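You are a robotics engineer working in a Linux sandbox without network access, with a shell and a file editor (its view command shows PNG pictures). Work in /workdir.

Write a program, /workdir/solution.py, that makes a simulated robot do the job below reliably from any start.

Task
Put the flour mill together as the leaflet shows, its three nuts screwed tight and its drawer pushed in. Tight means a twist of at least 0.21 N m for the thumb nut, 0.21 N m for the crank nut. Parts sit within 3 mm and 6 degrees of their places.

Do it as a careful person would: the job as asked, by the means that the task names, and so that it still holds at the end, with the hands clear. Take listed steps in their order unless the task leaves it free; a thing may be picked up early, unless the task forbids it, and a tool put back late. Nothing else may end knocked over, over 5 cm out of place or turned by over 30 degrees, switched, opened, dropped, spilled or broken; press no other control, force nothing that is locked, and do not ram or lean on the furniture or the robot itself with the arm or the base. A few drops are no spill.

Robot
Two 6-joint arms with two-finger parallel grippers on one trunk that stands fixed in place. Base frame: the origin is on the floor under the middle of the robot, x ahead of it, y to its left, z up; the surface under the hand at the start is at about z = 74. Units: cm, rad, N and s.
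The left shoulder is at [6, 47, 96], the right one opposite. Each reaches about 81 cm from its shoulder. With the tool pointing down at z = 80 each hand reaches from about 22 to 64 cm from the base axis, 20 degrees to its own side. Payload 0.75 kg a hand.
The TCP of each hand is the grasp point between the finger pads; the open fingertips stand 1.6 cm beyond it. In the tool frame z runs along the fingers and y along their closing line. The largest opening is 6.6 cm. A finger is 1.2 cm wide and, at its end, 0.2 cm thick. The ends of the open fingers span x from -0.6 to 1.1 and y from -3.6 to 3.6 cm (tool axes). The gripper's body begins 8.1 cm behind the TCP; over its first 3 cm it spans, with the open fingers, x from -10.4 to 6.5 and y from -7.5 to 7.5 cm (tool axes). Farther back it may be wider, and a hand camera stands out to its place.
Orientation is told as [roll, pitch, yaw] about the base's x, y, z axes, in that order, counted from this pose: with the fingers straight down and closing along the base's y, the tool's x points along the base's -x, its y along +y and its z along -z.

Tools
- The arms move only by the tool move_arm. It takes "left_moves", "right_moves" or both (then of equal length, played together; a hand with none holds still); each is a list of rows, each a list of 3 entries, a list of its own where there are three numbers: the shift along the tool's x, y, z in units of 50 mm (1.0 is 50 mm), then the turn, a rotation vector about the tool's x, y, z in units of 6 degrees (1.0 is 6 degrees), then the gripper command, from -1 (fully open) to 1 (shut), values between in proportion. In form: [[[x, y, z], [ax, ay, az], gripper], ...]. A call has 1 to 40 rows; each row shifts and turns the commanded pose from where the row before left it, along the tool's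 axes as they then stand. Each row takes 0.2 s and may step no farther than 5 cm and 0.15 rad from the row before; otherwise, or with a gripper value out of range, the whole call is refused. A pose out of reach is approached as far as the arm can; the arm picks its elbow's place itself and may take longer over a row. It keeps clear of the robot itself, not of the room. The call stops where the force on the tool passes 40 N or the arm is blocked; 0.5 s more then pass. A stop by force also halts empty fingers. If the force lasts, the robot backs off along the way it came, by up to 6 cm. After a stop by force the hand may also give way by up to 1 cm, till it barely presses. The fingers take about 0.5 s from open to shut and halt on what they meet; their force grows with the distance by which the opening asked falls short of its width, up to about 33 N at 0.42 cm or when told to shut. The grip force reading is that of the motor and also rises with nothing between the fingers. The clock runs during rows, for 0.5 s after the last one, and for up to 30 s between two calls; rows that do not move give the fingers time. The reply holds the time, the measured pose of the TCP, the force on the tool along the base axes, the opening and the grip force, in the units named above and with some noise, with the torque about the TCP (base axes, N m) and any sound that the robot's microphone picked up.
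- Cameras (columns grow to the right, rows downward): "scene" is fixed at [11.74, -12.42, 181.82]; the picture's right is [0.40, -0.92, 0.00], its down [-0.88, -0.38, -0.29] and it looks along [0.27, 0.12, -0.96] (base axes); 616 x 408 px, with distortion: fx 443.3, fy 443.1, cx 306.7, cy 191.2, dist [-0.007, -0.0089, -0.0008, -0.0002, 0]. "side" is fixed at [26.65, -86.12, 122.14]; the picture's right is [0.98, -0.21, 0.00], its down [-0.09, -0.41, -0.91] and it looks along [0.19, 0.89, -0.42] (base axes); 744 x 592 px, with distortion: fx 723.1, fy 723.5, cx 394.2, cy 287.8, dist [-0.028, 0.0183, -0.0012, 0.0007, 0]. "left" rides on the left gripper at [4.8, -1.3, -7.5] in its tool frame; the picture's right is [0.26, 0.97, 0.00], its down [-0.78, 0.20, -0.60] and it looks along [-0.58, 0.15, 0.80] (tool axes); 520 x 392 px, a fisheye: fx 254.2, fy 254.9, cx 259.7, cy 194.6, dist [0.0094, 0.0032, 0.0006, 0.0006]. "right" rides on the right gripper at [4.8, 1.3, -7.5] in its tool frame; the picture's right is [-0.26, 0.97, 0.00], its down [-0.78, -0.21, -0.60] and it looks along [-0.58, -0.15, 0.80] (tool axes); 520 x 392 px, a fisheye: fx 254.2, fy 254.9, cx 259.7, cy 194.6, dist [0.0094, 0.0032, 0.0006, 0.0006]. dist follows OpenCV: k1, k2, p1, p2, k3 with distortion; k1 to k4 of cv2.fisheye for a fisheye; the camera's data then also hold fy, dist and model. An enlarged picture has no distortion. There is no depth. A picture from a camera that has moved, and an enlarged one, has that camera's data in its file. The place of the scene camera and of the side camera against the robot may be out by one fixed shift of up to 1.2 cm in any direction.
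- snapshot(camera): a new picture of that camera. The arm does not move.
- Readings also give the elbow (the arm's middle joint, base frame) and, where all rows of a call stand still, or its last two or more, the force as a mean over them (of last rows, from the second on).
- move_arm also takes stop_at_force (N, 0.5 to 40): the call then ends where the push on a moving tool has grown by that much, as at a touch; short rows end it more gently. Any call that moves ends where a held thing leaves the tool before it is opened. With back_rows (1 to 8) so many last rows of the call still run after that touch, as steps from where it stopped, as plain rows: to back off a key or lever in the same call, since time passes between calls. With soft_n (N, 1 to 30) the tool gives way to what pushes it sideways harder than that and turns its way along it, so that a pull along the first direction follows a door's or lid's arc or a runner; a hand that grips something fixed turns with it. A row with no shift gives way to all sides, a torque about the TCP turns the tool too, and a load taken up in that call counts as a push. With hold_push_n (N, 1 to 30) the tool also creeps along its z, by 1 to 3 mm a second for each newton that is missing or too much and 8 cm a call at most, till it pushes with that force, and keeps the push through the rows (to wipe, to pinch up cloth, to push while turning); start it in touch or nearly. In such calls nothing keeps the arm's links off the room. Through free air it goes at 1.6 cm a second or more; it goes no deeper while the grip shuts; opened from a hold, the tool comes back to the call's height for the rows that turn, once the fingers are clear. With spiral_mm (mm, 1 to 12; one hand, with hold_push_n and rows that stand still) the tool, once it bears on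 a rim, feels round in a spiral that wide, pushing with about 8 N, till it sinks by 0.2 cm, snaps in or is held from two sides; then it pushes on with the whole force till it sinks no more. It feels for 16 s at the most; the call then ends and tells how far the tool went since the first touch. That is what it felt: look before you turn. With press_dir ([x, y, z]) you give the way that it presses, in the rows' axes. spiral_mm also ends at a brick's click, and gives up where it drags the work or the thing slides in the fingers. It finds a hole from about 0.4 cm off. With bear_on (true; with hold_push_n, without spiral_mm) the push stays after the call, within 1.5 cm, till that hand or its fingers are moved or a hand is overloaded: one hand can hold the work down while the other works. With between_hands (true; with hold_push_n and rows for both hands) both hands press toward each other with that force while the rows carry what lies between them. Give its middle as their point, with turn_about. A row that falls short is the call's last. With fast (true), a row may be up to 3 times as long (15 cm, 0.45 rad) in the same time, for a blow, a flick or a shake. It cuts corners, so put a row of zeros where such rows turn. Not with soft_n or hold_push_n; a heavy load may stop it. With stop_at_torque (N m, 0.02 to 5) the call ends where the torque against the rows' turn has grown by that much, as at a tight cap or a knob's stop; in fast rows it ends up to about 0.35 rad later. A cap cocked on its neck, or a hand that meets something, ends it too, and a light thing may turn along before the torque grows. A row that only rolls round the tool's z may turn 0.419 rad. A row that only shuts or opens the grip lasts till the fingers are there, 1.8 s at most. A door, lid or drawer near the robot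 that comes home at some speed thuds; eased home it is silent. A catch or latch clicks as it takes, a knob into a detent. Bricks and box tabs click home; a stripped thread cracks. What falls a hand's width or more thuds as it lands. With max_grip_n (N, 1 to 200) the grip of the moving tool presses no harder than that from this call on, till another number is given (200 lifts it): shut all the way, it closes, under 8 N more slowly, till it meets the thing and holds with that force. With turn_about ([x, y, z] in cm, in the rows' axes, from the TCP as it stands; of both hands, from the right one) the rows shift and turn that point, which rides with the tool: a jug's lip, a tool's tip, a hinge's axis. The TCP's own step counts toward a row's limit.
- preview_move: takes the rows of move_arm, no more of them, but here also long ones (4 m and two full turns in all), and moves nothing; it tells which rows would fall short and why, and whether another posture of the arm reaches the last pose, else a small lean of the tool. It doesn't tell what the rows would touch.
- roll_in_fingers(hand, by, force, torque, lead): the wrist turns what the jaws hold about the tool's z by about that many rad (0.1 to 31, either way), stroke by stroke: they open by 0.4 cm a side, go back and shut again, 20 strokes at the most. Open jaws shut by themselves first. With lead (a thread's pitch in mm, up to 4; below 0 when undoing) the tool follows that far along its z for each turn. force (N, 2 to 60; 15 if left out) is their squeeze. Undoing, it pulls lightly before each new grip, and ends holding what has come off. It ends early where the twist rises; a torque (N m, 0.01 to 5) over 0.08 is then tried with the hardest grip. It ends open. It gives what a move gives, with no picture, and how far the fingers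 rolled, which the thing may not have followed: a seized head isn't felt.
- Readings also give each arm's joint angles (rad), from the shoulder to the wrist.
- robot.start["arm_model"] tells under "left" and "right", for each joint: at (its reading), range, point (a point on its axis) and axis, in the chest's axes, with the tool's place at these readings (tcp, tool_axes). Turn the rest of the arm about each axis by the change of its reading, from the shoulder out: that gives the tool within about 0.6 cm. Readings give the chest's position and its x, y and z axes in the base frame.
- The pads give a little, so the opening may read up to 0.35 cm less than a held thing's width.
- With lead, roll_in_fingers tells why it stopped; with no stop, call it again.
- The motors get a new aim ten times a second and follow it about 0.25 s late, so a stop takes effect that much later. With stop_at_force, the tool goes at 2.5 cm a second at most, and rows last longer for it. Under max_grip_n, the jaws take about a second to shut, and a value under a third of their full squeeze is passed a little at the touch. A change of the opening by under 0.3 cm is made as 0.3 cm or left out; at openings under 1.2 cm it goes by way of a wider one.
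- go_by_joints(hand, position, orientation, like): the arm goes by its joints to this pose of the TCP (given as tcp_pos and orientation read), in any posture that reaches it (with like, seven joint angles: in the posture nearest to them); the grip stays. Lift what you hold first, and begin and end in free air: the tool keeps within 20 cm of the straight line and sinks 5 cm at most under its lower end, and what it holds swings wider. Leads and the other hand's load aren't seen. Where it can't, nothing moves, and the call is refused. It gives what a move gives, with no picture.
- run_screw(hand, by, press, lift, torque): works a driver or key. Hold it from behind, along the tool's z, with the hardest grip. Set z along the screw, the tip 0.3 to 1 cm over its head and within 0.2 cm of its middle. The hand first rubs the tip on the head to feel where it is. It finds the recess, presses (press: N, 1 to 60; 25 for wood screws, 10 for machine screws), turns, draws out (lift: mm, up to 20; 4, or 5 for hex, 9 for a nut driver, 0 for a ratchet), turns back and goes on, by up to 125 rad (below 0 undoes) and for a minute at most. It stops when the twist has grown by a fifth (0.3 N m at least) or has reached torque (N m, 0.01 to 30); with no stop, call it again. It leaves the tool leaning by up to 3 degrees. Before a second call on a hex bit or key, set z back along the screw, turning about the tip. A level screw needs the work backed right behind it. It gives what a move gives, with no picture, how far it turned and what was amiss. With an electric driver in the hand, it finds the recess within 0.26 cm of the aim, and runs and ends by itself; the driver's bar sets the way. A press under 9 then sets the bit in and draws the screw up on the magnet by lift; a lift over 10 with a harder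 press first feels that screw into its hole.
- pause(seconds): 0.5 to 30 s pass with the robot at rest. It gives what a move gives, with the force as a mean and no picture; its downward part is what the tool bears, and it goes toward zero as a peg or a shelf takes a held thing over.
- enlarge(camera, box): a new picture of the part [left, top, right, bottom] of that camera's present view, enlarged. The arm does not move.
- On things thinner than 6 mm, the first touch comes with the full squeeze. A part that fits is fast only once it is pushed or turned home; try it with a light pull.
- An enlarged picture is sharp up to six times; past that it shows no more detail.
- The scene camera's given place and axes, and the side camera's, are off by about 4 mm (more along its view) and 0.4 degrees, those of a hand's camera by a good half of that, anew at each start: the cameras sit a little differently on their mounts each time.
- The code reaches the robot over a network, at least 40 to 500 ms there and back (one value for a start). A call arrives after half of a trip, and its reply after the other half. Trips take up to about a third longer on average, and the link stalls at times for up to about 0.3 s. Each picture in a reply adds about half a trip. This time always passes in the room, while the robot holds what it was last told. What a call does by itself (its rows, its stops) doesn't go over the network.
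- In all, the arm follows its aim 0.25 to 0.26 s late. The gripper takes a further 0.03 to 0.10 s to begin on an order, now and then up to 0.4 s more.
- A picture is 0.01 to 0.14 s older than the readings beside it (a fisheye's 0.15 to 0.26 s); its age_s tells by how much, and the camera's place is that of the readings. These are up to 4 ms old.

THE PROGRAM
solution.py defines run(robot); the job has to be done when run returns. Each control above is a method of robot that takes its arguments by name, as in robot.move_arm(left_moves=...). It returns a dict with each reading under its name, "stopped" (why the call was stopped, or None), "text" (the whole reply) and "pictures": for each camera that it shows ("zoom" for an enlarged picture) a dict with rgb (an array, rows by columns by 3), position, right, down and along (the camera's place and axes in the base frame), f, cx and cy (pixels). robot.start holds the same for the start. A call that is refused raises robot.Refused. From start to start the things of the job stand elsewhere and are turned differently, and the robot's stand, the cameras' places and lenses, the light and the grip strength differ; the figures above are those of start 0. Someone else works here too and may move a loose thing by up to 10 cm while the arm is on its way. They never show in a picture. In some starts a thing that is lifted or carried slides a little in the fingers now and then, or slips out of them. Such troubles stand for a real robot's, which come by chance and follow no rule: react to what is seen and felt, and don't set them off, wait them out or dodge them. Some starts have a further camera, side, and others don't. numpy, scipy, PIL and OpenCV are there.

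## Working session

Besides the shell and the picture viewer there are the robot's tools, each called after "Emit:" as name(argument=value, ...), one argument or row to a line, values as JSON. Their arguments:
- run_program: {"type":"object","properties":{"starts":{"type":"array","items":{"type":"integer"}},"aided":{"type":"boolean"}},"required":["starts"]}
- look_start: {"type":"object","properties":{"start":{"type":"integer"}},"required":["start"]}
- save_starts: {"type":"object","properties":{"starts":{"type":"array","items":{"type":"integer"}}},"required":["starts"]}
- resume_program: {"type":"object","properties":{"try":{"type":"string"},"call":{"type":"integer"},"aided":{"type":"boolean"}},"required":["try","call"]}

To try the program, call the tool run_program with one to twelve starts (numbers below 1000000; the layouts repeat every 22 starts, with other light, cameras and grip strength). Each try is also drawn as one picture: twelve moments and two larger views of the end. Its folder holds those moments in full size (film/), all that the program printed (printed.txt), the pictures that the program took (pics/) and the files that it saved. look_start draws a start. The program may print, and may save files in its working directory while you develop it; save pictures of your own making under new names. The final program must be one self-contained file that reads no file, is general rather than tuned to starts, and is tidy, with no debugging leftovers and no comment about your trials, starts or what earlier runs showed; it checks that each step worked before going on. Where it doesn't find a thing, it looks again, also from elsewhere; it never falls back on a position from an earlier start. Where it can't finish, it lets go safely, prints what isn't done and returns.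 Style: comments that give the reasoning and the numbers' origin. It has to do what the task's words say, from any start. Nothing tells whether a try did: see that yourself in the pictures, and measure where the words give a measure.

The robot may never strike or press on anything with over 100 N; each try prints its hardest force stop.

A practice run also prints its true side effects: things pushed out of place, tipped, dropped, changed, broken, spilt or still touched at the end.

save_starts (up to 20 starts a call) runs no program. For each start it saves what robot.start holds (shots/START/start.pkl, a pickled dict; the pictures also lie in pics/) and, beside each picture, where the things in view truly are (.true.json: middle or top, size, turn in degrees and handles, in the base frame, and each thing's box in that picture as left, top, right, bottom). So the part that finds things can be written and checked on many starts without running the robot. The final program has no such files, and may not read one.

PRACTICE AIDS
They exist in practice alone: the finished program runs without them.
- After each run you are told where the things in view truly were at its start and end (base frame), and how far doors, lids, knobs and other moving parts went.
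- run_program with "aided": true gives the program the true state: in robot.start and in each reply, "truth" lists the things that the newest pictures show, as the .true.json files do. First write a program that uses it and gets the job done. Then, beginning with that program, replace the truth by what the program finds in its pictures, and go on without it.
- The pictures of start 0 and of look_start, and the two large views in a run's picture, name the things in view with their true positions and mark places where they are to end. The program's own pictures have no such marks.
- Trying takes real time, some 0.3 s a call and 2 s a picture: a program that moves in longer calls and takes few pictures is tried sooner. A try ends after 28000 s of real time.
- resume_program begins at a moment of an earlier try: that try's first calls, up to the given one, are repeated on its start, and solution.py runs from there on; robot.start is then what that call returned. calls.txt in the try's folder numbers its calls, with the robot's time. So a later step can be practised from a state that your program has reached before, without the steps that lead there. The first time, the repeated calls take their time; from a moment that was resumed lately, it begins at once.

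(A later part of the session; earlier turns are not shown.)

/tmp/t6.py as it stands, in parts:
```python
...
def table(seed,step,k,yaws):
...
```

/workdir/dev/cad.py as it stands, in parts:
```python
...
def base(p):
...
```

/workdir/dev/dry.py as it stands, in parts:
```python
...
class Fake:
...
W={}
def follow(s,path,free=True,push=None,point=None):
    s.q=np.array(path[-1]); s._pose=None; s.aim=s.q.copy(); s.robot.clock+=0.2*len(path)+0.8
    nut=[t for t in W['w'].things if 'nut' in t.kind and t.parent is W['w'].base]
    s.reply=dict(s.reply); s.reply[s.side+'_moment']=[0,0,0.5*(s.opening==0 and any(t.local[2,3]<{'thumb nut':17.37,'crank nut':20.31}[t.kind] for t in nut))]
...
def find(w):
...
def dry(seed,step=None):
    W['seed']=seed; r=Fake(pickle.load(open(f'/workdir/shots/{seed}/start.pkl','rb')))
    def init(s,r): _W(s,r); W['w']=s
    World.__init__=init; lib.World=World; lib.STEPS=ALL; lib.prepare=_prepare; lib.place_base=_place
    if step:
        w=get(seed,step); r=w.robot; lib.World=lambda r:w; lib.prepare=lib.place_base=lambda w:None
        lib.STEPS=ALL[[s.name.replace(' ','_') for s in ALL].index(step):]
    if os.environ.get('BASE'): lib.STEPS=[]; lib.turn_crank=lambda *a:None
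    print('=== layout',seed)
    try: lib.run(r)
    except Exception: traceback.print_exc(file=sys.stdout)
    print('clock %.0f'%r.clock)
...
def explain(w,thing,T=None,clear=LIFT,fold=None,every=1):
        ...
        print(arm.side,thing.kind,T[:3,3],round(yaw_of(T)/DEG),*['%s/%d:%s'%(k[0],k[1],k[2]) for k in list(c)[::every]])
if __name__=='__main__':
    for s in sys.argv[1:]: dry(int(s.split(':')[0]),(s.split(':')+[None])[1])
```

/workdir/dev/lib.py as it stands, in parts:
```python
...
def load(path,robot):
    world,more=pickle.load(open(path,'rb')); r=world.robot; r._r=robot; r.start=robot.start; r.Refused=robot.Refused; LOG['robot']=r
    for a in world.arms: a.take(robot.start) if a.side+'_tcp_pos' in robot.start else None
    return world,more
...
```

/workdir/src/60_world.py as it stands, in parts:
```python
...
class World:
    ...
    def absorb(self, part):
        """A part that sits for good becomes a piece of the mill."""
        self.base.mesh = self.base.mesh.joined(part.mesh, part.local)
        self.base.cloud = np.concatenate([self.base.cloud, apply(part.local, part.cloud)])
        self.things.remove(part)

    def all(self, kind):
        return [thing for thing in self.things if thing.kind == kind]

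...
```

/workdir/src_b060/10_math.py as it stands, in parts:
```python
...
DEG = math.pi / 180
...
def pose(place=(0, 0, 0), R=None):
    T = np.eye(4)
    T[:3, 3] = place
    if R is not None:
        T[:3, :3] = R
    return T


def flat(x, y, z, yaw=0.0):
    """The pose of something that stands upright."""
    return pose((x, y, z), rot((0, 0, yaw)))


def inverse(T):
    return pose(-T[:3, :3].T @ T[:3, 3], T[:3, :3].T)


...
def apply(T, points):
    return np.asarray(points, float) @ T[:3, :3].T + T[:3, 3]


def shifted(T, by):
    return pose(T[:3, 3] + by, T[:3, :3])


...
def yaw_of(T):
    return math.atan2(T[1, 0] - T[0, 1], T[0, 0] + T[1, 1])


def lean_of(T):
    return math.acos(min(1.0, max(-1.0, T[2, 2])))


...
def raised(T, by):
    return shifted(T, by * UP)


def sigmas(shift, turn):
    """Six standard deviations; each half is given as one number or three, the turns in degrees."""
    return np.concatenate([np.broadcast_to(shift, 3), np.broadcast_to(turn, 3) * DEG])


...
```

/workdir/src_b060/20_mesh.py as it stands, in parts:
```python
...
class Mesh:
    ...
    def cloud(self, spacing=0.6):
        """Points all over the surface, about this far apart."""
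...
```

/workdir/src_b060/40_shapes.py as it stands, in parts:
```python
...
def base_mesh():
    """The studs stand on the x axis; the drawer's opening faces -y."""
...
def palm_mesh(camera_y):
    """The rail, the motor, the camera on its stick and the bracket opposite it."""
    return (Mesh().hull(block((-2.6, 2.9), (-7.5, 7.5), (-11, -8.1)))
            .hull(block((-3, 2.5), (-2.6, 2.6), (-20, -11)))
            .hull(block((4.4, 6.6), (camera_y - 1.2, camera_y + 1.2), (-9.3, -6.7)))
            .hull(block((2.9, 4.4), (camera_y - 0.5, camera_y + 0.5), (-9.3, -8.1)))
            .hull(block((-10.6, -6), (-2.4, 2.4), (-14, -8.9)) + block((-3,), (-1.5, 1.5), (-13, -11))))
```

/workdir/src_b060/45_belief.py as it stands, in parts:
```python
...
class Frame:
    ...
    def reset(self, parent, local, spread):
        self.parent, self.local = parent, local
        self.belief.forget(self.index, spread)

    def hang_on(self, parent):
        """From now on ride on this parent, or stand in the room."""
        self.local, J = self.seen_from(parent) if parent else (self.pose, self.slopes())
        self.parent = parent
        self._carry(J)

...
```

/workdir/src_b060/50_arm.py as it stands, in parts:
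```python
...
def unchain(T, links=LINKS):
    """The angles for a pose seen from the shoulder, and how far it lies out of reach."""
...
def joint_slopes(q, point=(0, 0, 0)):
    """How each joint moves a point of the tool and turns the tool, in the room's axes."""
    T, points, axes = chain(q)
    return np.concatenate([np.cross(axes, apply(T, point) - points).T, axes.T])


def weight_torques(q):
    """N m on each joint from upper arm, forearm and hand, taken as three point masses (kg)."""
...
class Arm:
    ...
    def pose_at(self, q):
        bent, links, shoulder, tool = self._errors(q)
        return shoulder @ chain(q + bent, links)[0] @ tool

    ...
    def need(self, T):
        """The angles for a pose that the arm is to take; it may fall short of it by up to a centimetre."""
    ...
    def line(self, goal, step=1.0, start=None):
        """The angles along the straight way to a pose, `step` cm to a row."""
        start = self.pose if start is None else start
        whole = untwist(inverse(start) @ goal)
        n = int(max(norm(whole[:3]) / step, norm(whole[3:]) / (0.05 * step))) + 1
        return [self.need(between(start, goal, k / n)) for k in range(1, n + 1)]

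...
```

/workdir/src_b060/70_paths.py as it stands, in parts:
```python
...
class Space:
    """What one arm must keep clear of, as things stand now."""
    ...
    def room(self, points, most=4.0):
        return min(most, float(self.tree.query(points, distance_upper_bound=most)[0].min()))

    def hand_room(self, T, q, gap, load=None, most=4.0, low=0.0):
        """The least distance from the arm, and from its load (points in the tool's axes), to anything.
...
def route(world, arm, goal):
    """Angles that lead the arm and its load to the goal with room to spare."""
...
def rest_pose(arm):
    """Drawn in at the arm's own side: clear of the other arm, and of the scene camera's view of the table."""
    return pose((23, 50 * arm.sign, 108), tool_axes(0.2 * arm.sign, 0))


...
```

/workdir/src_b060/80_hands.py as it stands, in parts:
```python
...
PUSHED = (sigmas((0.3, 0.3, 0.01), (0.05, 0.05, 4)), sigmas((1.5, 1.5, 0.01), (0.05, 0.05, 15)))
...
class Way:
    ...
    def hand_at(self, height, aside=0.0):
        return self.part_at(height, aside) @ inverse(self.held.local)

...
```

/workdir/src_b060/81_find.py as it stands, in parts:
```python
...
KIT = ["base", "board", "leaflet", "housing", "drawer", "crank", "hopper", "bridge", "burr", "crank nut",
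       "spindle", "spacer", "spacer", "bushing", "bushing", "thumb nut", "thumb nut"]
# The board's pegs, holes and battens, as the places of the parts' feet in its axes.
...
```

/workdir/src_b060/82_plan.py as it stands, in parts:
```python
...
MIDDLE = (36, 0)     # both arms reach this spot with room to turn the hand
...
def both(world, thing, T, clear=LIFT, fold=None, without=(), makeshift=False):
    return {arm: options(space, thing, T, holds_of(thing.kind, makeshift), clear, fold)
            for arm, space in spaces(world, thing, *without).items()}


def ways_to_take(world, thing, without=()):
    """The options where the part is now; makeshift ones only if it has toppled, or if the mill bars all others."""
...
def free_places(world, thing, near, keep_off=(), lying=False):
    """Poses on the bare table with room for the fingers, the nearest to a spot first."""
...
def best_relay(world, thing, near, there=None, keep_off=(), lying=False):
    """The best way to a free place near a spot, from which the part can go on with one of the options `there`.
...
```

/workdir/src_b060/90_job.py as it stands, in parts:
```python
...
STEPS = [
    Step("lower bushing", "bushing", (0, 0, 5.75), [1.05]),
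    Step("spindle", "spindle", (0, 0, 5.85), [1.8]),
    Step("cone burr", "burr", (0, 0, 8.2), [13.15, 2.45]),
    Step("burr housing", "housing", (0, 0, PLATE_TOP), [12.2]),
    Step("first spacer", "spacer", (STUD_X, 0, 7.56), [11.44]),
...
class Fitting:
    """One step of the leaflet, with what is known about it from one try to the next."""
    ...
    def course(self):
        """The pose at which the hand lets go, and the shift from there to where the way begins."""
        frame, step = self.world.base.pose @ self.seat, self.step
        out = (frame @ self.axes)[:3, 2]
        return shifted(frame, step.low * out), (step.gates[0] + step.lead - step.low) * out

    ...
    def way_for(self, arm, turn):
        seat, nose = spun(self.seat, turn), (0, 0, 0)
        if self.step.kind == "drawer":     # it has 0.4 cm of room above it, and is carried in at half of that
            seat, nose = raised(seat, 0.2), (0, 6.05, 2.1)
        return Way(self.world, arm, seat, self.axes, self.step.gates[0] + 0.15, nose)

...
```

View /workdir/pics/m.png

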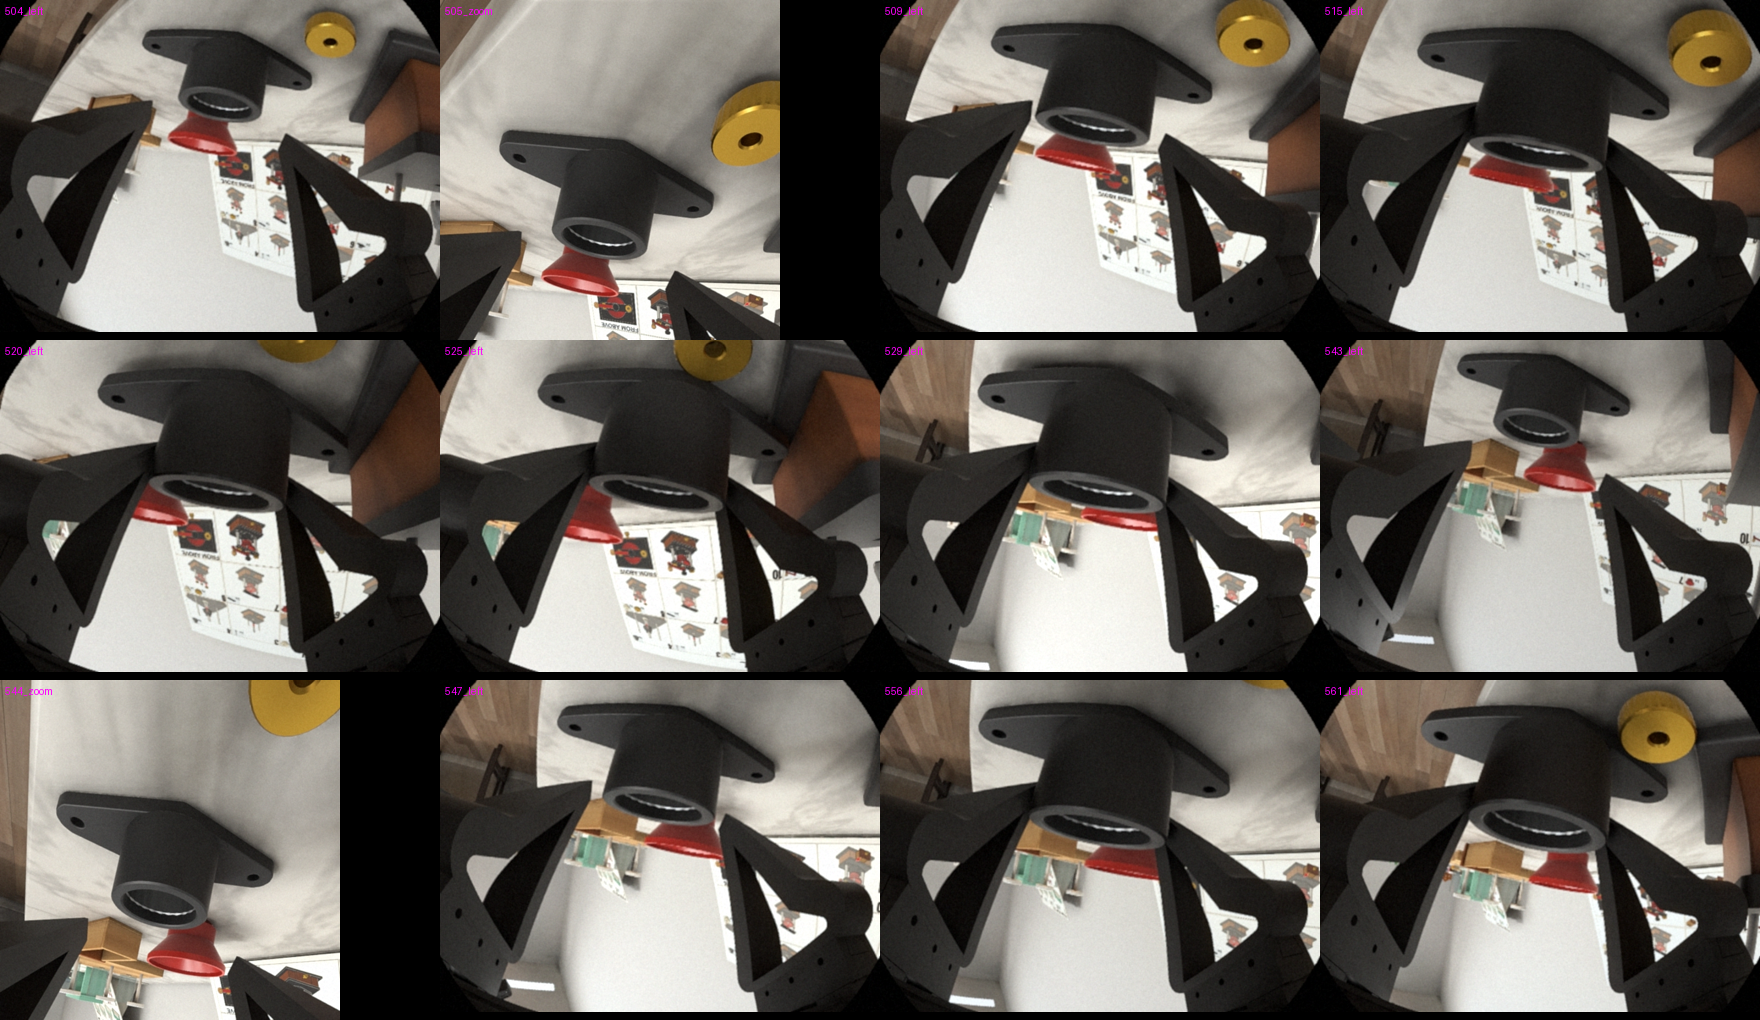

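```bash
cd /workdir; export OMP_NUM_THREADS=1; cat runs/060_start173/pics/520_left.json; echo; sed -n 75,145p src/70_paths.py; cat > /tmp/a.py <<'EOF'
import sys; sys.path.insert(0,'/workdir/dev')
from lib import *
def tool(j,side):
    s=1 if side=='left' else -1
    Rc=np.array([[0.26*s,0.97,0],[-0.78,0.2*s,-0.6],[-0.58,0.15*s,0.8]]).T
    u,_,v=np.linalg.svd(Rc); Rc=u@v
    C=pose(j['position'],np.array([j['right'],j['down'],j['along']]).T)
    return C@inverse(pose((4.8,-1.3*s,-7.5),Rc))
B=flat(50.5,5.2,74,-107*DEG); tree=cKDTree(apply(B,base_mesh().cloud(0.3)))
for n in (504,509,515,520,525,529,543,547,556,561,565):
    j=json.load(open(f'/workdir/runs/060_start173/pics/{n}_left.json')); T=tool(j,'left')
    q,b=unchain(shifted(T,-np.array([6,47,96.])))
    palm=apply(T,palm_mesh(-1.3).cloud(0.8))
    J=joint_slopes(q)
    print(n,T[:3,3],'z',T[:3,2],'q',q,'palm-base %.1f'%tree.query(palm)[0].min(),'sv',np.linalg.svd(J*[[.01],[.01],[.01],[.2],[.2],[.2]])[1][-1].round(3),'w',weight_torques(q)[1].round(1))
EOF
python3 /tmp/a.py
```

```text
{"position": [38.78, -3.58, 82.32], "right": [0.4581, 0.8781, -0.1385], "down": [0.3146, -0.0144, 0.9491], "along": [0.8314, -0.4784, -0.2829], "f": 254.2, "cx": 259.7, "cy": 194.6, "fy": 254.9, "dist": [0.0094, 0.0032, 0.0006, 0.0006], "model": "fisheye", "age_s": 0.214}
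                break
            path = path + [q]
            if k % 2 == 0 or k == 1:
                ways.append((2.0 * k, path, room))
    return ways


def levelled(arm, first, path, pace):
    """The same way without tipping the load, which then hangs as it was gripped; None if the arm cannot do that."""
    ups = [(arm.pose_at(q) @ arm.held.local)[2, :3] for q in (first, path[-1])]     # in the load's axes
    level = [first]
    for q, up in zip(path, np.linspace(*ups, len(path) + 1)[1:]):
        part = arm.pose_at(q) @ arm.held.local
        tipped = part[:3, :3] @ unit(up)
        righting = rot(unit(np.cross(tipped, UP)) * math.acos(min(1.0, tipped[2])))
        level.append(arm.angles_for(pose(part[:3, 3], righting @ part[:3, :3]) @ inverse(arm.held.local), 0.05))
        if level[-1] is None or np.abs(level[-1] - level[-2]).max() > 0.35:     # the wrist would whirl
            return None
    level[-1] = path[-1]
    return [q for a, b in zip(level, level[1:]) for q in joint_line(a, b, 1.2 * pace)]


def route(world, arm, goal):
    """Angles that lead the arm and its load to the goal with room to spare."""
    space = Space(world, arm)
    load = apply(arm.held.local, arm.held.cloud) if arm.held else None
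    outs, ins = (ways_out(arm, space, q, load) for q in (arm.q, arm.need(goal)))
    pairs = sorted(itertools.product(outs, ins), key=lambda pair: pair[0][0] + pair[1][0])

    def clear(path, least):
        order = sorted(range(len(path)), key=lambda k: abs(k - len(path) / 2) % 4)
        return all(space.hand_room(arm.pose_at(path[k]), path[k], arm.gap, load, least + 0.1) >= least for k in order)

    def strains(path):
        return any(b[1] < a[1] and overload(b, arm.held) > overload(arm.q, arm.held) for a, b in zip(path, path[1:]))

    for (least, wary), over in itertools.product(((2.0, True), (2.0, False), (1.0, False), (0.4, False)), (False, True)):
        for (_, out, room_a), (_, into, room_b) in pairs:
            if min(room_a, room_b) < least:
                continue
            stops = [out[-1], into[-1]]
            if over:  # by way of a posture that is drawn in and up
                stops.insert(1, np.mean(stops, 0) + (0, -0.5, 0.15, 0, 0, 0))
            middle = [q for a, b in zip(stops, stops[1:]) for q in joint_line(a, b, least / 2)]     # slowly where it is narrow
            if not (wary and strains(middle)) and clear(middle, least):
                level = arm.held and levelled(arm, stops[0], middle, least / 2)
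                if level and not strains(level) and clear(level, least):
                    middle = level
                note('      route', least, wary, over, len(middle), 'level' if middle is level else 'tipped' if arm.held else '')
                return out[1:] + middle + into[-2::-1]
    raise NoWay(f"no clear way for the {arm.side} arm")


def travel(world, arm, goal):
    """Go to a pose in free air; the last stretch is slowed, so that the arm ends as in a short move."""
    path = route(world, arm, goal)
    before = path[-2] if len(path) > 1 else arm.q
    arm.follow(path[:-1] + [before + share * (path[-1] - before) for share in (0.55, 0.85, 1)])


def rest_pose(arm):
    """Drawn in at the arm's own side: clear of the other arm, and of the scene camera's view of the table."""
    return pose((23, 50 * arm.sign, 108), tool_axes(0.2 * arm.sign, 0))


def park(world, *arms):
    for arm in sorted(arms, key=lambda arm: -arm.pose[2, 3]):
        if norm(arm.pose[:3, 3] - rest_pose(arm)[:3, 3]) > 4:
            travel(world, arm, rest_pose(arm))
504 [40.93 -7.55 82.25] z [ 0.52 -0.51 -0.69] q [-1.07  1.    1.16  0.84  0.28 -1.04] palm-base 5.4 sv 0.025 w 11.7
509 [43.45 -9.7  79.59] z [ 0.52 -0.5  -0.69] q [-1.04  1.15  0.94  0.65  0.32 -0.83] palm-base 2.6 sv 0.029 w 12.4
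515 [ 43.88 -10.27  78.07] z [ 0.49 -0.48 -0.73] q [-1.04  1.22  0.83  0.49  0.39 -0.67] palm-base 1.3 sv 0.036 w 12.7
520 [46.11 -7.84 79.29] z [ 0.48 -0.38 -0.79] q [-1.    1.21  0.75  0.37  0.58 -0.55] palm-base 0.1 sv 0.052 w 12.8
525 [45.21 -6.78 79.02] z [ 0.43 -0.31 -0.85] q [-1.    1.21  0.73  0.3   0.7  -0.46] palm-base 0.3 sv 0.056 w 12.7
529 [ 43.48 -11.4   79.61] z [ 0.24 -0.63 -0.74] q [-0.95  1.23  0.75 -0.4   0.47  0.5 ] palm-base 1.3 sv 0.044 w 12.8
543 [42.27 -7.93 83.22] z [ 0.27 -0.7  -0.66] q [-0.92  1.01  1.13 -0.9   0.27  1.01] palm-base 1.0 sv 0.023 w 11.8
547 [ 43.02 -10.5   79.98] z [ 0.25 -0.7  -0.67] q [-0.94  1.16  0.93 -0.73  0.31  0.84] palm-base 1.3 sv 0.027 w 12.4
556 [ 43.16 -11.27  78.53] z [ 0.22 -0.65 -0.72] q [-0.94  1.23  0.79 -0.52  0.43  0.63] palm-base 1.3 sv 0.039 w 12.8
561 [40.1  -6.53 78.55] z [ 0.18 -0.61 -0.77] q [-0.93  1.06  1.11 -0.64  0.38  0.79] palm-base 2.0 sv 0.035 w 11.8
565 [ 43.37 -11.52  79.64] z [ 0.2  -0.59 -0.78] q [-0.95  1.26  0.65 -0.33  0.61  0.41] palm-base 1.3 sv 0.05 w 13.0
```

```bash
cd /workdir; for s in 137 139 146 153; do awk '/##### burr housing/{f=1} /##### first spacer/{f=0} f' runs/059_start$s/log.txt | grep -v "^   fit" | cut -c1-130 | head -32; done; grep -l "" runs/*_start{19,41,63,85,107,129}/log.txt 2>/dev/null
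```

```text
##### burr housing clock 401.6 cpu 90
== saved 240 burr_housing clock 401.6
  aside housing [ 43. -42.] 45 0
  take housing right (0,42 toll 0.0) -0.79 180 180
      route 2.0 True False 10 
      route 2.0 True False 12 level
      sink 0.62 -> 0.32 push 0 [-0.01 -0.02  0.27] [-0.17  0.48 -0.13] [-9.3, -3.0, -1.0]
      sink 0.27 -> -0.03 push 0 [0.09 0.01 0.11] [-0.25  0.56 -0.13] [-8.6, -3.2, 0.8]
      sink 0.11 -> -0.19 push 0 [0.18 0.02 0.04] [-0.21  0.21 -0.23] [2.9, 1.3, 2.2]
  take housing right (-90,42 toll 0.0) -2.34 0 180
      route 2.0 True False 41 
      route 2.0 True False 29 tipped
  gate 12.2
      over [-0.03  0.01 12.74] [0.01 0.19 0.45]
      over [-0.08 -0.05 12.46] [-0.    0.28  0.24]
      sink 12.46 -> 12.16 push 0 [ 0.1  -0.1  12.21] [-0.12  0.09  0.12] [0.9, 1.5, -0.2]
      sink 12.21 -> 11.91 push 0 [ 0.09 -0.05 12.06] [-0.13  0.08  0.39] [0.5, 1.4, 0.7]
      sink 12.06 -> 11.76 push 0 [ 0.05 -0.04 11.68] [0.14 0.35 0.27] [-4.3, -6.3, -3.5]
      sink 11.68 -> 10.18 push 0 [ 0.1  -0.22 10.65] [-0.42 -0.11 -0.23] [-2.1, -0.9, 3.5]
      sink 10.65 -> 9.15 push 0 [-0.   -0.29  9.41] [-0.6  -0.12 -0.34] [1.5, 2.6, -0.3]
      sink 9.41 -> 7.91 push 0 [ 0.04 -0.24  8.21] [-0.43 -0.37 -0.42] [1.4, 0.6, 0.5]
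      sink 8.21 -> 6.71 push 0 [ 0.07 -0.2   6.75] [-0.22 -0.29 -0.42] [0.2, 1.0, -0.2]
      sink 6.75 -> 5.25 push 0 [ 0.11 -0.26  5.32] [-0.3  -0.25 -0.5 ] [-0.4, 0.5, 0.3]
      sink 5.32 -> 3.82 push 0 [-0.   -0.21  3.94] [-0.28 -0.42 -0.39] [0.4, 1.5, 0.0]
      sink 3.94 -> 2.44 push 0 [ 0.05 -0.18  2.5 ] [-0.25 -0.21 -0.55] [0.8, 1.8, 0.1]
      sink 2.50 -> 1.00 push 0 [-0.02 -0.21  1.17] [-0.36 -0.27 -0.31] [0.4, 1.6, -0.4]
      sink 1.17 -> 0.10 push 0 [-0.01 -0.14  0.22] [-0.13 -0.03 -0.42] [0.1, -1.2, 0.0]
   seat [ 0.1  -0.23  0.12] [-0.13 -0.24 -0.17]
   check burr housing -0.05 0.09 -0.1 0.7 -180
##### burr housing clock 225.9 cpu 66
== saved 160 burr_housing clock 225.9
  aside housing [34.  0.] 68 0
      route 2.0 True False 18 
  take housing right (-90,42 toll 0.0) -1.03 180 0
      route 2.0 True False 26 
      route 2.0 True False 34 tipped
      sink 0.52 -> 0.22 push 0 [0.02 0.05 0.31] [0.47 0.1  0.06] [2.6, 9.4, -6.3]
      sink 0.31 -> 0.01 push 0 [-0.01 -0.07  0.12] [ 0.51 -0.12  0.07] [1.4, 11.2, -3.2]
      sink 0.12 -> -0.18 push 0 [-0.02 -0.05  0.08] [ 0.36 -0.13  0.71] [0.7, 7.0, 1.1]
      route 2.0 True False 23 
  take housing left (90,42 toll 0.0) -2.45 180 0
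      route 2.0 True False 22 
      route 2.0 True False 9 level
  gate 12.2
      sink 13.37 -> 12.95 push 0 [ 0.   -0.   12.93] [ 0.34 -0.36  0.12] [5.1, -8.9, -3.6]
      over [ 0.03 -0.06 12.7 ] [ 0.41 -0.45  0.24]
      over [ 0.08 -0.12 12.32] [ 0.45 -0.55 -0.15]
      sink 12.32 -> 12.02 push 0 [-0.   -0.01 12.04] [ 0.65 -0.74 -0.16] [3.5, -4.8, -3.3]
      sink 12.04 -> 11.75 push 0 [-0.06  0.02 11.76] [ 0.91 -1.03 -0.13] [2.4, -3.2, -1.5]
      sink 11.76 -> 10.26 push 0 [-0.04  0.01 10.29] [ 0.21  0.22 -0.16] [-5.0, 6.8, -3.1]
      sink 10.29 -> 8.79 push 0 [0.   0.04 8.81] [ 0.04 -0.09 -0.09] [-0.2, -0.3, -0.6]
      sink 8.81 -> 7.31 push 0 [ 0.03 -0.    7.39] [-0.14 -0.02 -0.12] [0.0, -0.5, -0.4]
      sink 7.39 -> 5.89 push 0 [0.08 0.04 5.97] [-0.06 -0.06 -0.24] [1.0, 0.0, -0.6]
      sink 5.97 -> 4.47 push 0 [ 0.01 -0.01  4.58] [-0.09 -0.09 -0.3 ] [0.5, 0.7, 0.0]
      sink 4.58 -> 3.08 push 0 [0.06 0.01 3.14] [-0.12 -0.12 -0.35] [1.8, -0.6, -0.8]
      sink 3.14 -> 1.64 push 0 [0.07 0.03 1.72] [-0.14 -0.15 -0.28] [0.4, 0.3, -1.0]
      sink 1.72 -> 0.22 push 0 [0.08 0.02 0.32] [-0.23 -0.17 -0.39] [1.0, -0.9, -0.4]
   seat [-0.05 -0.02 -0.03] [-0.18 -0.1  -0.15]
   check burr housing -0.06 -0.03 -0.05 0.9 0
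##### burr housing clock 236.1 cpu 67
== saved 167 burr_housing clock 236.1
  aside housing [ 31. -21.] 90 0
      route 2.0 True False 23 
  take housing right (15,42 toll 0.0) -0.85 180 180
      route 2.0 True False 20 
      route 2.0 True False 2 level
      sink 0.74 -> 0.44 push 0 [-0.06  0.03  0.39] [ 0.17 -0.11 -0.27] [2.1, 2.6, -1.6]
      sink 0.39 -> 0.09 push 0 [-0.09  0.    0.21] [ 0.04 -0.09 -0.2 ] [-2.7, -2.5, 0.5]
      sink 0.21 -> -0.09 push 0 [-0.08 -0.02  0.15] [ 0.04 -0.14 -0.22] [-4.9, -7.2, 4.5]
  take housing right (-90,42 toll 0.0) -1.91 0 180
      route 2.0 True False 41 
      route 2.0 True False 30 tipped
  gate 12.2
      over [-0.05 -0.05 12.37] [0.32 0.1  0.32]
      sink 12.37 -> 12.07 push 0 [-0.05 -0.05 12.17] [ 0.01 -0.44 -0.09] [4.6, 7.4, -2.7]
      sink 12.17 -> 11.87 push 0 [-0.02 -0.1  11.93] [-0.24 -0.63 -0.09] [3.5, 5.0, -2.0]
      sink 11.93 -> 10.43 push 0 [-0.07 -0.11 10.73] [-0.18 -0.14  0.06] [-0.3, 0.4, -0.6]
      sink 10.73 -> 9.23 push 0 [-0.03 -0.08  9.56] [-0.31 -0.19 -0.1 ] [1.0, 1.5, -0.2]
      sink 9.56 -> 8.06 push 0 [-0.03 -0.09  8.4 ] [-0.34 -0.26 -0.04] [1.0, 1.6, -0.5]
      sink 8.40 -> 6.90 push 0 [ 0.05 -0.12  7.31] [-0.25 -0.26  0.08] [0.4, 1.5, -0.3]
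      sink 7.31 -> 5.81 push 0 [ 0.02 -0.14  6.2 ] [-0.34 -0.37  0.3 ] [1.1, 0.3, 0.1]
      sink 6.20 -> 4.70 push 0 [-0.02 -0.14  4.99] [-0.24 -0.15  0.23] [0.3, -0.4, -0.3]
      sink 4.99 -> 3.49 push 0 [ 0.04 -0.18  3.82] [-0.32 -0.16 -0.02] [1.0, 0.5, -1.0]
      sink 3.82 -> 2.32 push 0 [-0.04 -0.17  2.66] [-0.35 -0.14 -0.08] [0.6, 1.5, -1.1]
      sink 2.66 -> 1.16 push 0 [-0.02 -0.1   1.44] [-0.44 -0.2  -0.12] [1.1, 0.8, 0.2]
      sink 1.44 -> 0.10 push 0 [-0.   -0.18  0.41] [-0.38 -0.38  0.5 ] [-0.5, 0.8, 0.4]
      sink 0.41 -> 0.10 push 0 [-0.07 -0.16  0.4 ] [-0.24 -0.08  0.24] [-2.9, -6.7, -2.0]
      sink 0.40 -> 0.10 push 2 [-0.03 -0.08  0.31] [ 0.04 -0.38 -0.12] [0.6, 0.0, -1.5]
   seat [-0.04 -0.09  0.23] [ 0.03 -0.5  -0.29]
   check burr housing 0.05 -0.01 0.01 0.7 180
##### burr housing clock 352.0 cpu 77
== saved 220 burr_housing clock 352.0
  take housing right (-90,42 toll 0.0) -1.86 0 180
      route 2.0 True False 9 
      route 2.0 True False 10 level
  gate 12.2
      over [ 0.05 -0.11 12.8 ] [-0.13 -0.23  0.11]
      over [ 0.02 -0.02 12.38] [-0.16 -0.23  0.12]
      sink 12.38 -> 12.08 push 0 [-0.04 -0.01 12.1 ] [-0.28 -0.19  0.38] [-0.5, 0.3, -0.4]
      sink 12.10 -> 11.80 push 0 [-0.03 -0.06 12.04] [-0.29 -0.11  0.3 ] [-4.5, -6.7, -1.2]
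      sink 12.04 -> 11.75 push 2 [-0.02  0.07 11.7 ] [ 0.34 -0.26 -0.35] [-1.8, -6.1, -3.7]
      sink 11.70 -> 10.20 push 0 [-0.01  0.02 10.35] [-0.39 -0.33 -0.38] [0.1, 0.4, -0.1]
      sink 10.35 -> 8.85 push 0 [0.01 0.   9.01] [-0.44 -0.58 -0.11] [0.9, 1.1, 0.9]
      sink 9.01 -> 7.51 push 0 [ 0.01 -0.05  7.6 ] [-0.39 -0.42 -0.12] [-0.7, 1.3, 0.4]
      sink 7.60 -> 6.10 push 0 [-0.02 -0.01  6.13] [-0.22 -0.13  0.04] [-0.5, 0.1, -0.5]
      sink 6.13 -> 4.63 push 0 [-0.01 -0.04  4.78] [-0.23 -0.02 -0.05] [-0.5, 0.9, -0.2]
      sink 4.78 -> 3.28 push 0 [-0.01 -0.03  3.39] [-0.3   0.01  0.07] [-0.1, 1.8, -0.7]
      sink 3.39 -> 1.89 push 0 [ 0.02 -0.04  1.88] [-0.25 -0.05 -0.09] [-1.2, -1.9, 0.1]
      sink 1.88 -> 0.38 push 0 [ 0.04 -0.09  0.52] [-0.33 -0.12 -0.41] [0.0, 0.9, 0.4]
      sink 0.52 -> 0.10 push 0 [-0.01 -0.05  0.16] [-0.23  0.09 -0.37] [-0.7, -2.6, -0.4]
   seat [ 0.07 -0.04  0.01] [-0.23 -0.21 -0.21]
   check burr housing -0.0 0.01 -0.1 0.5 -180
runs/050_start85/log.txt
runs/053_start107/log.txt
runs/056_start129/log.txt
```

```bash
cd /workdir; export OMP_NUM_THREADS=1; cat > /tmp/b.py <<'EOF'
import sys; sys.path.insert(0,'/workdir/dev')
import dry
from dry import *
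def state(crank,nut,housing):
    seed=19; W['seed']=seed; r=Fake(pickle.load(open(f'/workdir/shots/{seed}/start.pkl','rb')))
    w=World(r); W['w']=w; find(w)
    for a in w.arms: a.follow([a.need(rest_pose(a))])
    def put(t,x,y,yaw): t.reset(None,flat(x,y,74,yaw*DEG)@pose(-t.mesh.middle*(1,1,0)),PUSHED[0])
    put(w.base,50.5,5.2,-107); put(w.all('housing')[0],*housing); put(w.all('hopper')[0],51.9,-21.3,97); put(w.all('crank')[0],*crank)
    n=min(w.all('thumb nut'),key=lambda t:t.pose[1,3]); put(n,*nut,0)
    for kind,z in (('bushing',5.75),('spindle',5.85),('burr',8.2)):
        t=w.all(kind)[0]; t.reset(w.base,flat(0,0,z,0),sigmas(.03,.3))
        if kind!='spindle': w.absorb(t)
    return w
if __name__=='__main__':
  for cfg in (((38,5,90),(41.9,-4.6),(43,-12.7,-160)),((49.3,20.5,157),(39.8,-24.2),(43,-12.7,-160))):
    w=state(*cfg); h=w.all('housing')[0]; f=Fitting(w,STEPS[3])
    there=both(w,h,*f.course,f.fold)
    print({a.side:{k:(round(v[0],1),round(v[1]/DEG)) for k,v in o.items()} for a,o in there.items()})
    here=ways_to_take(w,h); print({a.side:{k:round(v[0],1) for k,v in o.items()} for a,o in here.items()})
    print('table x',w.fence[np.abs(w.fence[:,1])<5][:,0].min() if len(w.fence) else None)
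    print('places',[(*T[:2,3],round(yaw_of(T)/DEG)) for T in itertools.islice(free_places(w,h,MIDDLE),30)])
    print('relay',best_relay(w,h,MIDDLE,there))
    explain(w,h,f.course[0],f.course[1],every=1)
EOF
python3 /tmp/b.py 2>&1 | cut -c1-1800; grep -n "def fence_off" -A22 src/81_find.py; grep -n "def on_table" -A6 src/60_world.py
```

```text
{'left': {(90,42 toll 0.0): (np.float64(-1.8), 0), (90,48 toll 0.3): (np.float64(-2.1), 0), (-90,42 toll 0.0): (np.float64(-1.8), 180), (-90,48 toll 0.3): (np.float64(-2.1), 180)}, 'right': {}}
{'left': {(90,48 toll 0.3): np.float64(-4.5), (-90,48 toll 0.3): np.float64(-4.5)}, 'right': {(0,42 toll 0.0): np.float64(-1.9), (0,35 toll 0.1): np.float64(-1.7), (0,48 toll 0.3): np.float64(-2.3), (0,25 toll 0.4): np.float64(-1.3), (0,12 toll 0.6): np.float64(-0.6), (15,48 toll 0.3): np.float64(-3.4), (15,25 toll 0.4): np.float64(-1.5), (15,12 toll 0.6): np.float64(-0.6), (30,48 toll 0.3): np.float64(-3.5), (30,25 toll 0.4): np.float64(-1.5), (30,12 toll 0.6): np.float64(-0.6), (45,42 toll 0.0): np.float64(-2.0), (45,35 toll 0.1): np.float64(-1.7), (45,48 toll 0.3): np.float64(-2.4), (45,25 toll 0.4): np.float64(-1.3), (45,12 toll 0.6): np.float64(-0.6), (60,42 toll 0.0): np.float64(-1.8), (60,35 toll 0.1): np.float64(-1.3), (60,25 toll 0.4): np.float64(-1.0), (60,12 toll 0.6): np.float64(-0.6), (75,42 toll 0.0): np.float64(-1.2), (75,35 toll 0.1): np.float64(-0.6), (75,25 toll 0.4): np.float64(-0.6), (75,12 toll 0.6): np.float64(-0.7), (90,42 toll 0.0): np.float64(-0.7), (90,35 toll 0.1): np.float64(-0.5), (90,48 toll 0.3): np.float64(-1.5), (90,25 toll 0.4): np.float64(-0.7), (90,12 toll 0.6): np.float64(-0.7), (105,42 toll 0.0): np.float64(-0.3), (105,35 toll 0.1): np.float64(-0.5), (105,48 toll 0.3): np.float64(-0.8), (105,25 toll 0.4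): np.float64(-0.7), (105,12 toll 0.6): np.float64(-0.7), (120,42 toll 0.0): np.float64(-0.4), (120,35 toll 0.1): np.float64(-0.5), (120,48 toll 0.3): np.float64(-0.7), (120,25 toll 0.4): np.float64(-0.7), (120,12 toll 0.6): np.float64(-0.7), (135,42 toll 0.0): np.float64(-0.4), (135,35 toll 0.1): np.float64(-0.5), (135,48 toll 0.3): np.float64(-0.8), (135,25 toll 0.4): np.float64(-0.7), (135,12 toll 0.6): np.float64(-0.7), (150,42 toll 0.0): np.float64(-0.5), (150,35 toll 0.1): np.float64(-0.5), (150,48 toll 0.3): np.float64(-0.9), (
Traceback (most recent call last):
  File "/tmp/b.py", line 21, in <module>
    print('table x',w.fence[np.abs(w.fence[:,1])<5][:,0].min() if len(w.fence) else None)
                    ~~~~~~~~~~~~~~~~~~~~~~~~~~~~~~~~~~~~~~~~^^
ValueError: zero-size array to reduction operation minimum which has no identity
357:def fence_off(world, kit, front, edge):
358-    """What stands on the other board is up to 11 cm high, and begins 3 cm behind its edge."""
359-    world.table = ConvexHull(np.concatenate([kit, [(front + 3.5, -25), (front + 3.5, 20)]]))
360-    xs = np.arange(26, 70.0)
361-    world.fence = np.array(block(xs, edge - np.arange(3.0), TABLE + np.arange(3.0))
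362-                           + block(xs, edge - np.array([2.5, 4, 6, 9]), TABLE + np.arange(12.0)))
363-
364-
365-def find_on_mill(world, thing):
366-    """A part that has been put on has most likely only turned, or moved with the mill."""
367-    local = thing.local
368-    for name in ("side", "scene"):
369-        if name in world.cameras:
370-            picture = world.close_up(name, world.base, border=CRANK_ARM)
371-            world.see(picture, world.base, PUSHED)
372-            for turn in sorted(map(wrap, turns(18 if thing.kind == "crank" else 1)), key=abs):
373-                thing.reset(world.base, spun(local, turn), sigmas(0.1, (1, 1, 10)))
374-                thing.known = bool(world.see(picture, thing, SLID[1:]))
375-                if thing.known:
376-                    return
377-    thing.hang_on(None)
378-    thing.fell = True
379-
133:    def on_table(self, points, margin=2.0):
134-        return (points @ self.table.equations[:, :2].T + self.table.equations[:, 2]).max() < margin
135-
136-    def other(self, arm):
137-        return self.arms[arm is self.arms[0]]
138-
139-    def shoot(self, name, points=None, border=0.0):
```

```bash
cd /workdir; export OMP_NUM_THREADS=1; cat > /tmp/c.py <<'EOF'
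import sys; sys.path.insert(0,'/tmp')
from b import *
w=state((38,5,90),(41.9,-4.6),(44.5,-10.8,-136)); h=w.all('housing')[0]; f=Fitting(w,STEPS[3])
print('hull',w.table.points[w.table.vertices].round(1).tolist())
there=both(w,h,*f.course,f.fold)
B=w.base.pose; tree=cKDTree(apply(B,w.base.cloud))
sys.path.insert(0,'/tmp')
def tool(j,side):
    s=1 if side=='left' else -1
    Rc=np.array([[0.26*s,0.97,0],[-0.78,0.2*s,-0.6],[-0.58,0.15*s,0.8]]).T
    u,_,v=np.linalg.svd(Rc); Rc=u@v
    C=pose(j['position'],np.array([j['right'],j['down'],j['along']]).T)
    return C@inverse(pose((4.8,-1.3*s,-7.5),Rc))
arm=w.arms[0]; print(arm.side)
for n in (515,520,525,556,561):
    T=tool(json.load(open(f'/workdir/runs/060_start173/pics/{n}_left.json')),'left')
    palm=apply(T,arm.palm_cloud); d,i=tree.query(palm); k=d.argmin()
    print(n,'d %.1f'%d[k],'palm pt',arm.palm_cloud[k],'base pt',w.base.cloud[i[k]])
for n in (515,556):
    T=tool(json.load(open(f'/workdir/runs/060_start173/pics/{n}_left.json')),'left')
    hold=[k for k in there[arm] if repr(k).startswith('(90,48')][0]
    P=T@inverse(hold.hand); print('part',P[:3,3],yaw_of(P)/DEG,lean_of(P)/DEG)
    h.reset(None,flat(*P[:2,3],74,yaw_of(P)),PUSHED[0]); T=h.pose@hold.hand
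    arm.follow([arm.need(T)]); h.hang_on(arm); arm.held=h; arm.gap=5.7; arm.opening=0
    arm.follow(arm.line(raised(arm.pose,3),0.6))
    way=f.way_for(arm,there[arm][hold][1]); lib.note=print
    path=route(w,arm,way.hand_at(14.7)); sp=Space(w,arm); load=apply(h.local,h.cloud)
    for q in [arm.q]+path[:14]:
        T=arm.pose_at(q); print(q,T[:3,3],'room %.1f'%sp.hand_room(T,q,5.7,load),'palm %.1f'%sp.room(apply(T,arm.palm_cloud)),'w %.1f'%weight_torques(q)[1])
    h.hang_on(None); arm.held=None
EOF
python3 /tmp/c.py 2>&1 | cut -c1-400; grep -n "def palm_mesh" -A22 src/40_shapes.py
```

```text
hull [[37.0, 5.1], [39.7, -25.0], [41.5, -38.6], [43.4, -41.4], [44.9, -41.8], [48.1, -40.4], [70.7, 23.8], [70.8, 24.3], [72.9, 48.1], [72.8, 48.4], [72.8, 48.4], [72.3, 48.6], [51.4, 50.4], [51.1, 50.3], [51.1, 50.2], [39.7, 20.0], [37.0, 5.1]]
left
515 d 1.4 palm pt [ 2.4  7.5 -8.1] base pt [ 6.55 -5.03  6.8 ]
520 d 0.2 palm pt [-2.6   7.5  -8.58] base pt [ 5.65 -0.29 13.82]
525 d 0.3 palm pt [-2.6  7.5 -8.1] base pt [ 5.65 -0.29 13.53]
556 d 1.3 palm pt [ 2.4   7.5  -9.55] base pt [ 5.71 -0.28  9.43]
561 d 2.0 palm pt [ 2.9   6.98 -8.4 ] base pt [ 3.94 -5.06  6.8 ]
part [ 43.88 -10.35  73.79] -133.81315366083393 4.600888612491192
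      route 2.0 True False 7 level
[-1.05  1.13  0.94  0.71  0.33 -0.87] [ 43.6  -10.07  81.27] room 2.5 palm 3.3 w 12.4
[-1.05  1.09  0.94  0.64  0.36 -0.81] [ 43.6  -10.07  83.27] room 3.2 palm 3.3 w 12.3
[-1.05  1.06  0.94  0.58  0.39 -0.74] [ 43.6  -10.07  85.27] room 3.2 palm 3.2 w 12.3
[-1.05  1.03  0.93  0.53  0.42 -0.69] [ 43.6  -10.07  87.27] room 3.7 palm 3.7 w 12.2
[-1.05  1.    0.91  0.49  0.46 -0.64] [ 43.6  -10.07  89.27] room 4.0 palm 4.0 w 12.2
[-1.05  0.97  0.89  0.45  0.5  -0.59] [ 43.6  -10.07  91.27] room 4.0 palm 4.0 w 12.1
[-1.05  0.95  0.86  0.41  0.55 -0.55] [ 43.6  -10.07  93.27] room 4.0 palm 4.0 w 12.1
[-1.05  0.93  0.83  0.38  0.6  -0.51] [ 43.6  -10.07  95.27] room 4.0 palm 4.0 w 12.0
[-1.05  0.92  0.79  0.35  0.65 -0.48] [ 43.6  -10.07  97.27] room 4.0 palm 4.0 w 12.0
[-1.03  0.87  0.82  0.39  0.68 -0.53] [44.8  -8.1  98.79] room 3.0 palm 4.0 w 11.7
[-1.01  0.83  0.85  0.42  0.71 -0.58] [ 45.92  -6.04 100.31] room 3.3 palm 4.0 w 11.5
[-0.98  0.78  0.87  0.45  0.75 -0.63] [ 46.96  -3.91 101.83] room 4.0 palm 4.0 w 11.2
[-0.96  0.74  0.89  0.48  0.78 -0.67] [ 47.9   -1.7  103.33] room 3.8 palm 4.0 w 11.0
[-0.94  0.7   0.91  0.51  0.83 -0.71] [ 48.75   0.58 104.82] room 4.0 palm 4.0 w 10.7
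[-0.92  0.66  0.93  0.53  0.87 -0.75] [ 49.49   2.92 106.3 ] room 4.0 palm 4.0 w 10.4
part [ 43.   -11.4   74.24] -158.70785953978205 5.037904548388567
      route 2.0 True False 19 level
[-0.95  1.14  0.92 -0.63  0.32  0.77] [ 42.86 -11.03  81.27] room 1.8 palm 1.8 w 12.5
[-0.95  1.06  1.02 -0.69  0.3   0.84] [42.32 -9.65 82.61] room 1.8 palm 1.8 w 12.1
[-0.94  0.99  1.12 -0.75  0.29  0.91] [41.78 -8.26 83.95] room 1.8 palm 1.8 w 11.8
[-0.93  0.92  1.2  -0.8   0.28  0.96] [41.24 -6.88 85.28] room 1.9 palm 1.9 w 11.4
[-0.93  0.89  1.19 -0.7   0.31  0.86] [41.24 -6.88 87.28] room 2.5 palm 2.5 w 11.3
[-0.94  0.85  1.22 -0.64  0.3   0.78] [40.81 -6.47 88.33] room 3.6 palm 3.6 w 11.1
[-0.94  0.81  1.26 -0.57  0.29  0.69] [40.49 -5.93 89.35] room 3.5 palm 4.0 w 10.9
[-0.95  0.77  1.29 -0.47  0.28  0.57] [40.3  -5.26 90.36] room 3.1 palm 4.0 w 10.7
[-0.96  0.74  1.32 -0.34  0.27  0.41] [40.24 -4.49 91.37] room 2.7 palm 4.0 w 10.5
[-0.96  0.72  1.33 -0.27  0.27  0.32] [40.27 -4.05 91.88] room 2.4 palm 4.0 w 10.4
[-0.96  0.7   1.35 -0.19  0.27  0.23] [40.31 -3.62 92.41] room 2.2 palm 4.0 w 10.3
[-0.96  0.68  1.36 -0.1   0.27  0.12] [40.41 -3.14 92.94] room 2.1 palm 4.0 w 10.2
[-0.96  0.66  1.37 -0.01  0.27  0.02] [40.52 -2.67 93.49] room 2.1 palm 4.0 w 10.1
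[-0.96  0.64  1.38  0.07  0.29 -0.09] [40.67 -2.16 94.04] room 2.2 palm 4.0 w 10.0
[-0.96  0.63  1.39  0.16  0.3  -0.19] [40.86 -1.65 94.63] room 2.4 palm 4.0 w 9.9
154:def palm_mesh(camera_y):
155-    """The rail, the motor, the camera on its stick and the bracket opposite it."""
156-    return (Mesh().hull(block((-2.6, 2.9), (-7.5, 7.5), (-11, -8.1)))
157-            .hull(block((-3, 2.5), (-2.6, 2.6), (-20, -11)))
158-            .hull(block((4.4, 6.6), (camera_y - 1.2, camera_y + 1.2), (-9.3, -6.7)))
159-            .hull(block((2.9, 4.4), (camera_y - 0.5, camera_y + 0.5), (-9.3, -8.1)))
160-            .hull(block((-10.6, -6), (-2.4, 2.4), (-14, -8.9)) + block((-3,), (-1.5, 1.5), (-13, -11))))
```

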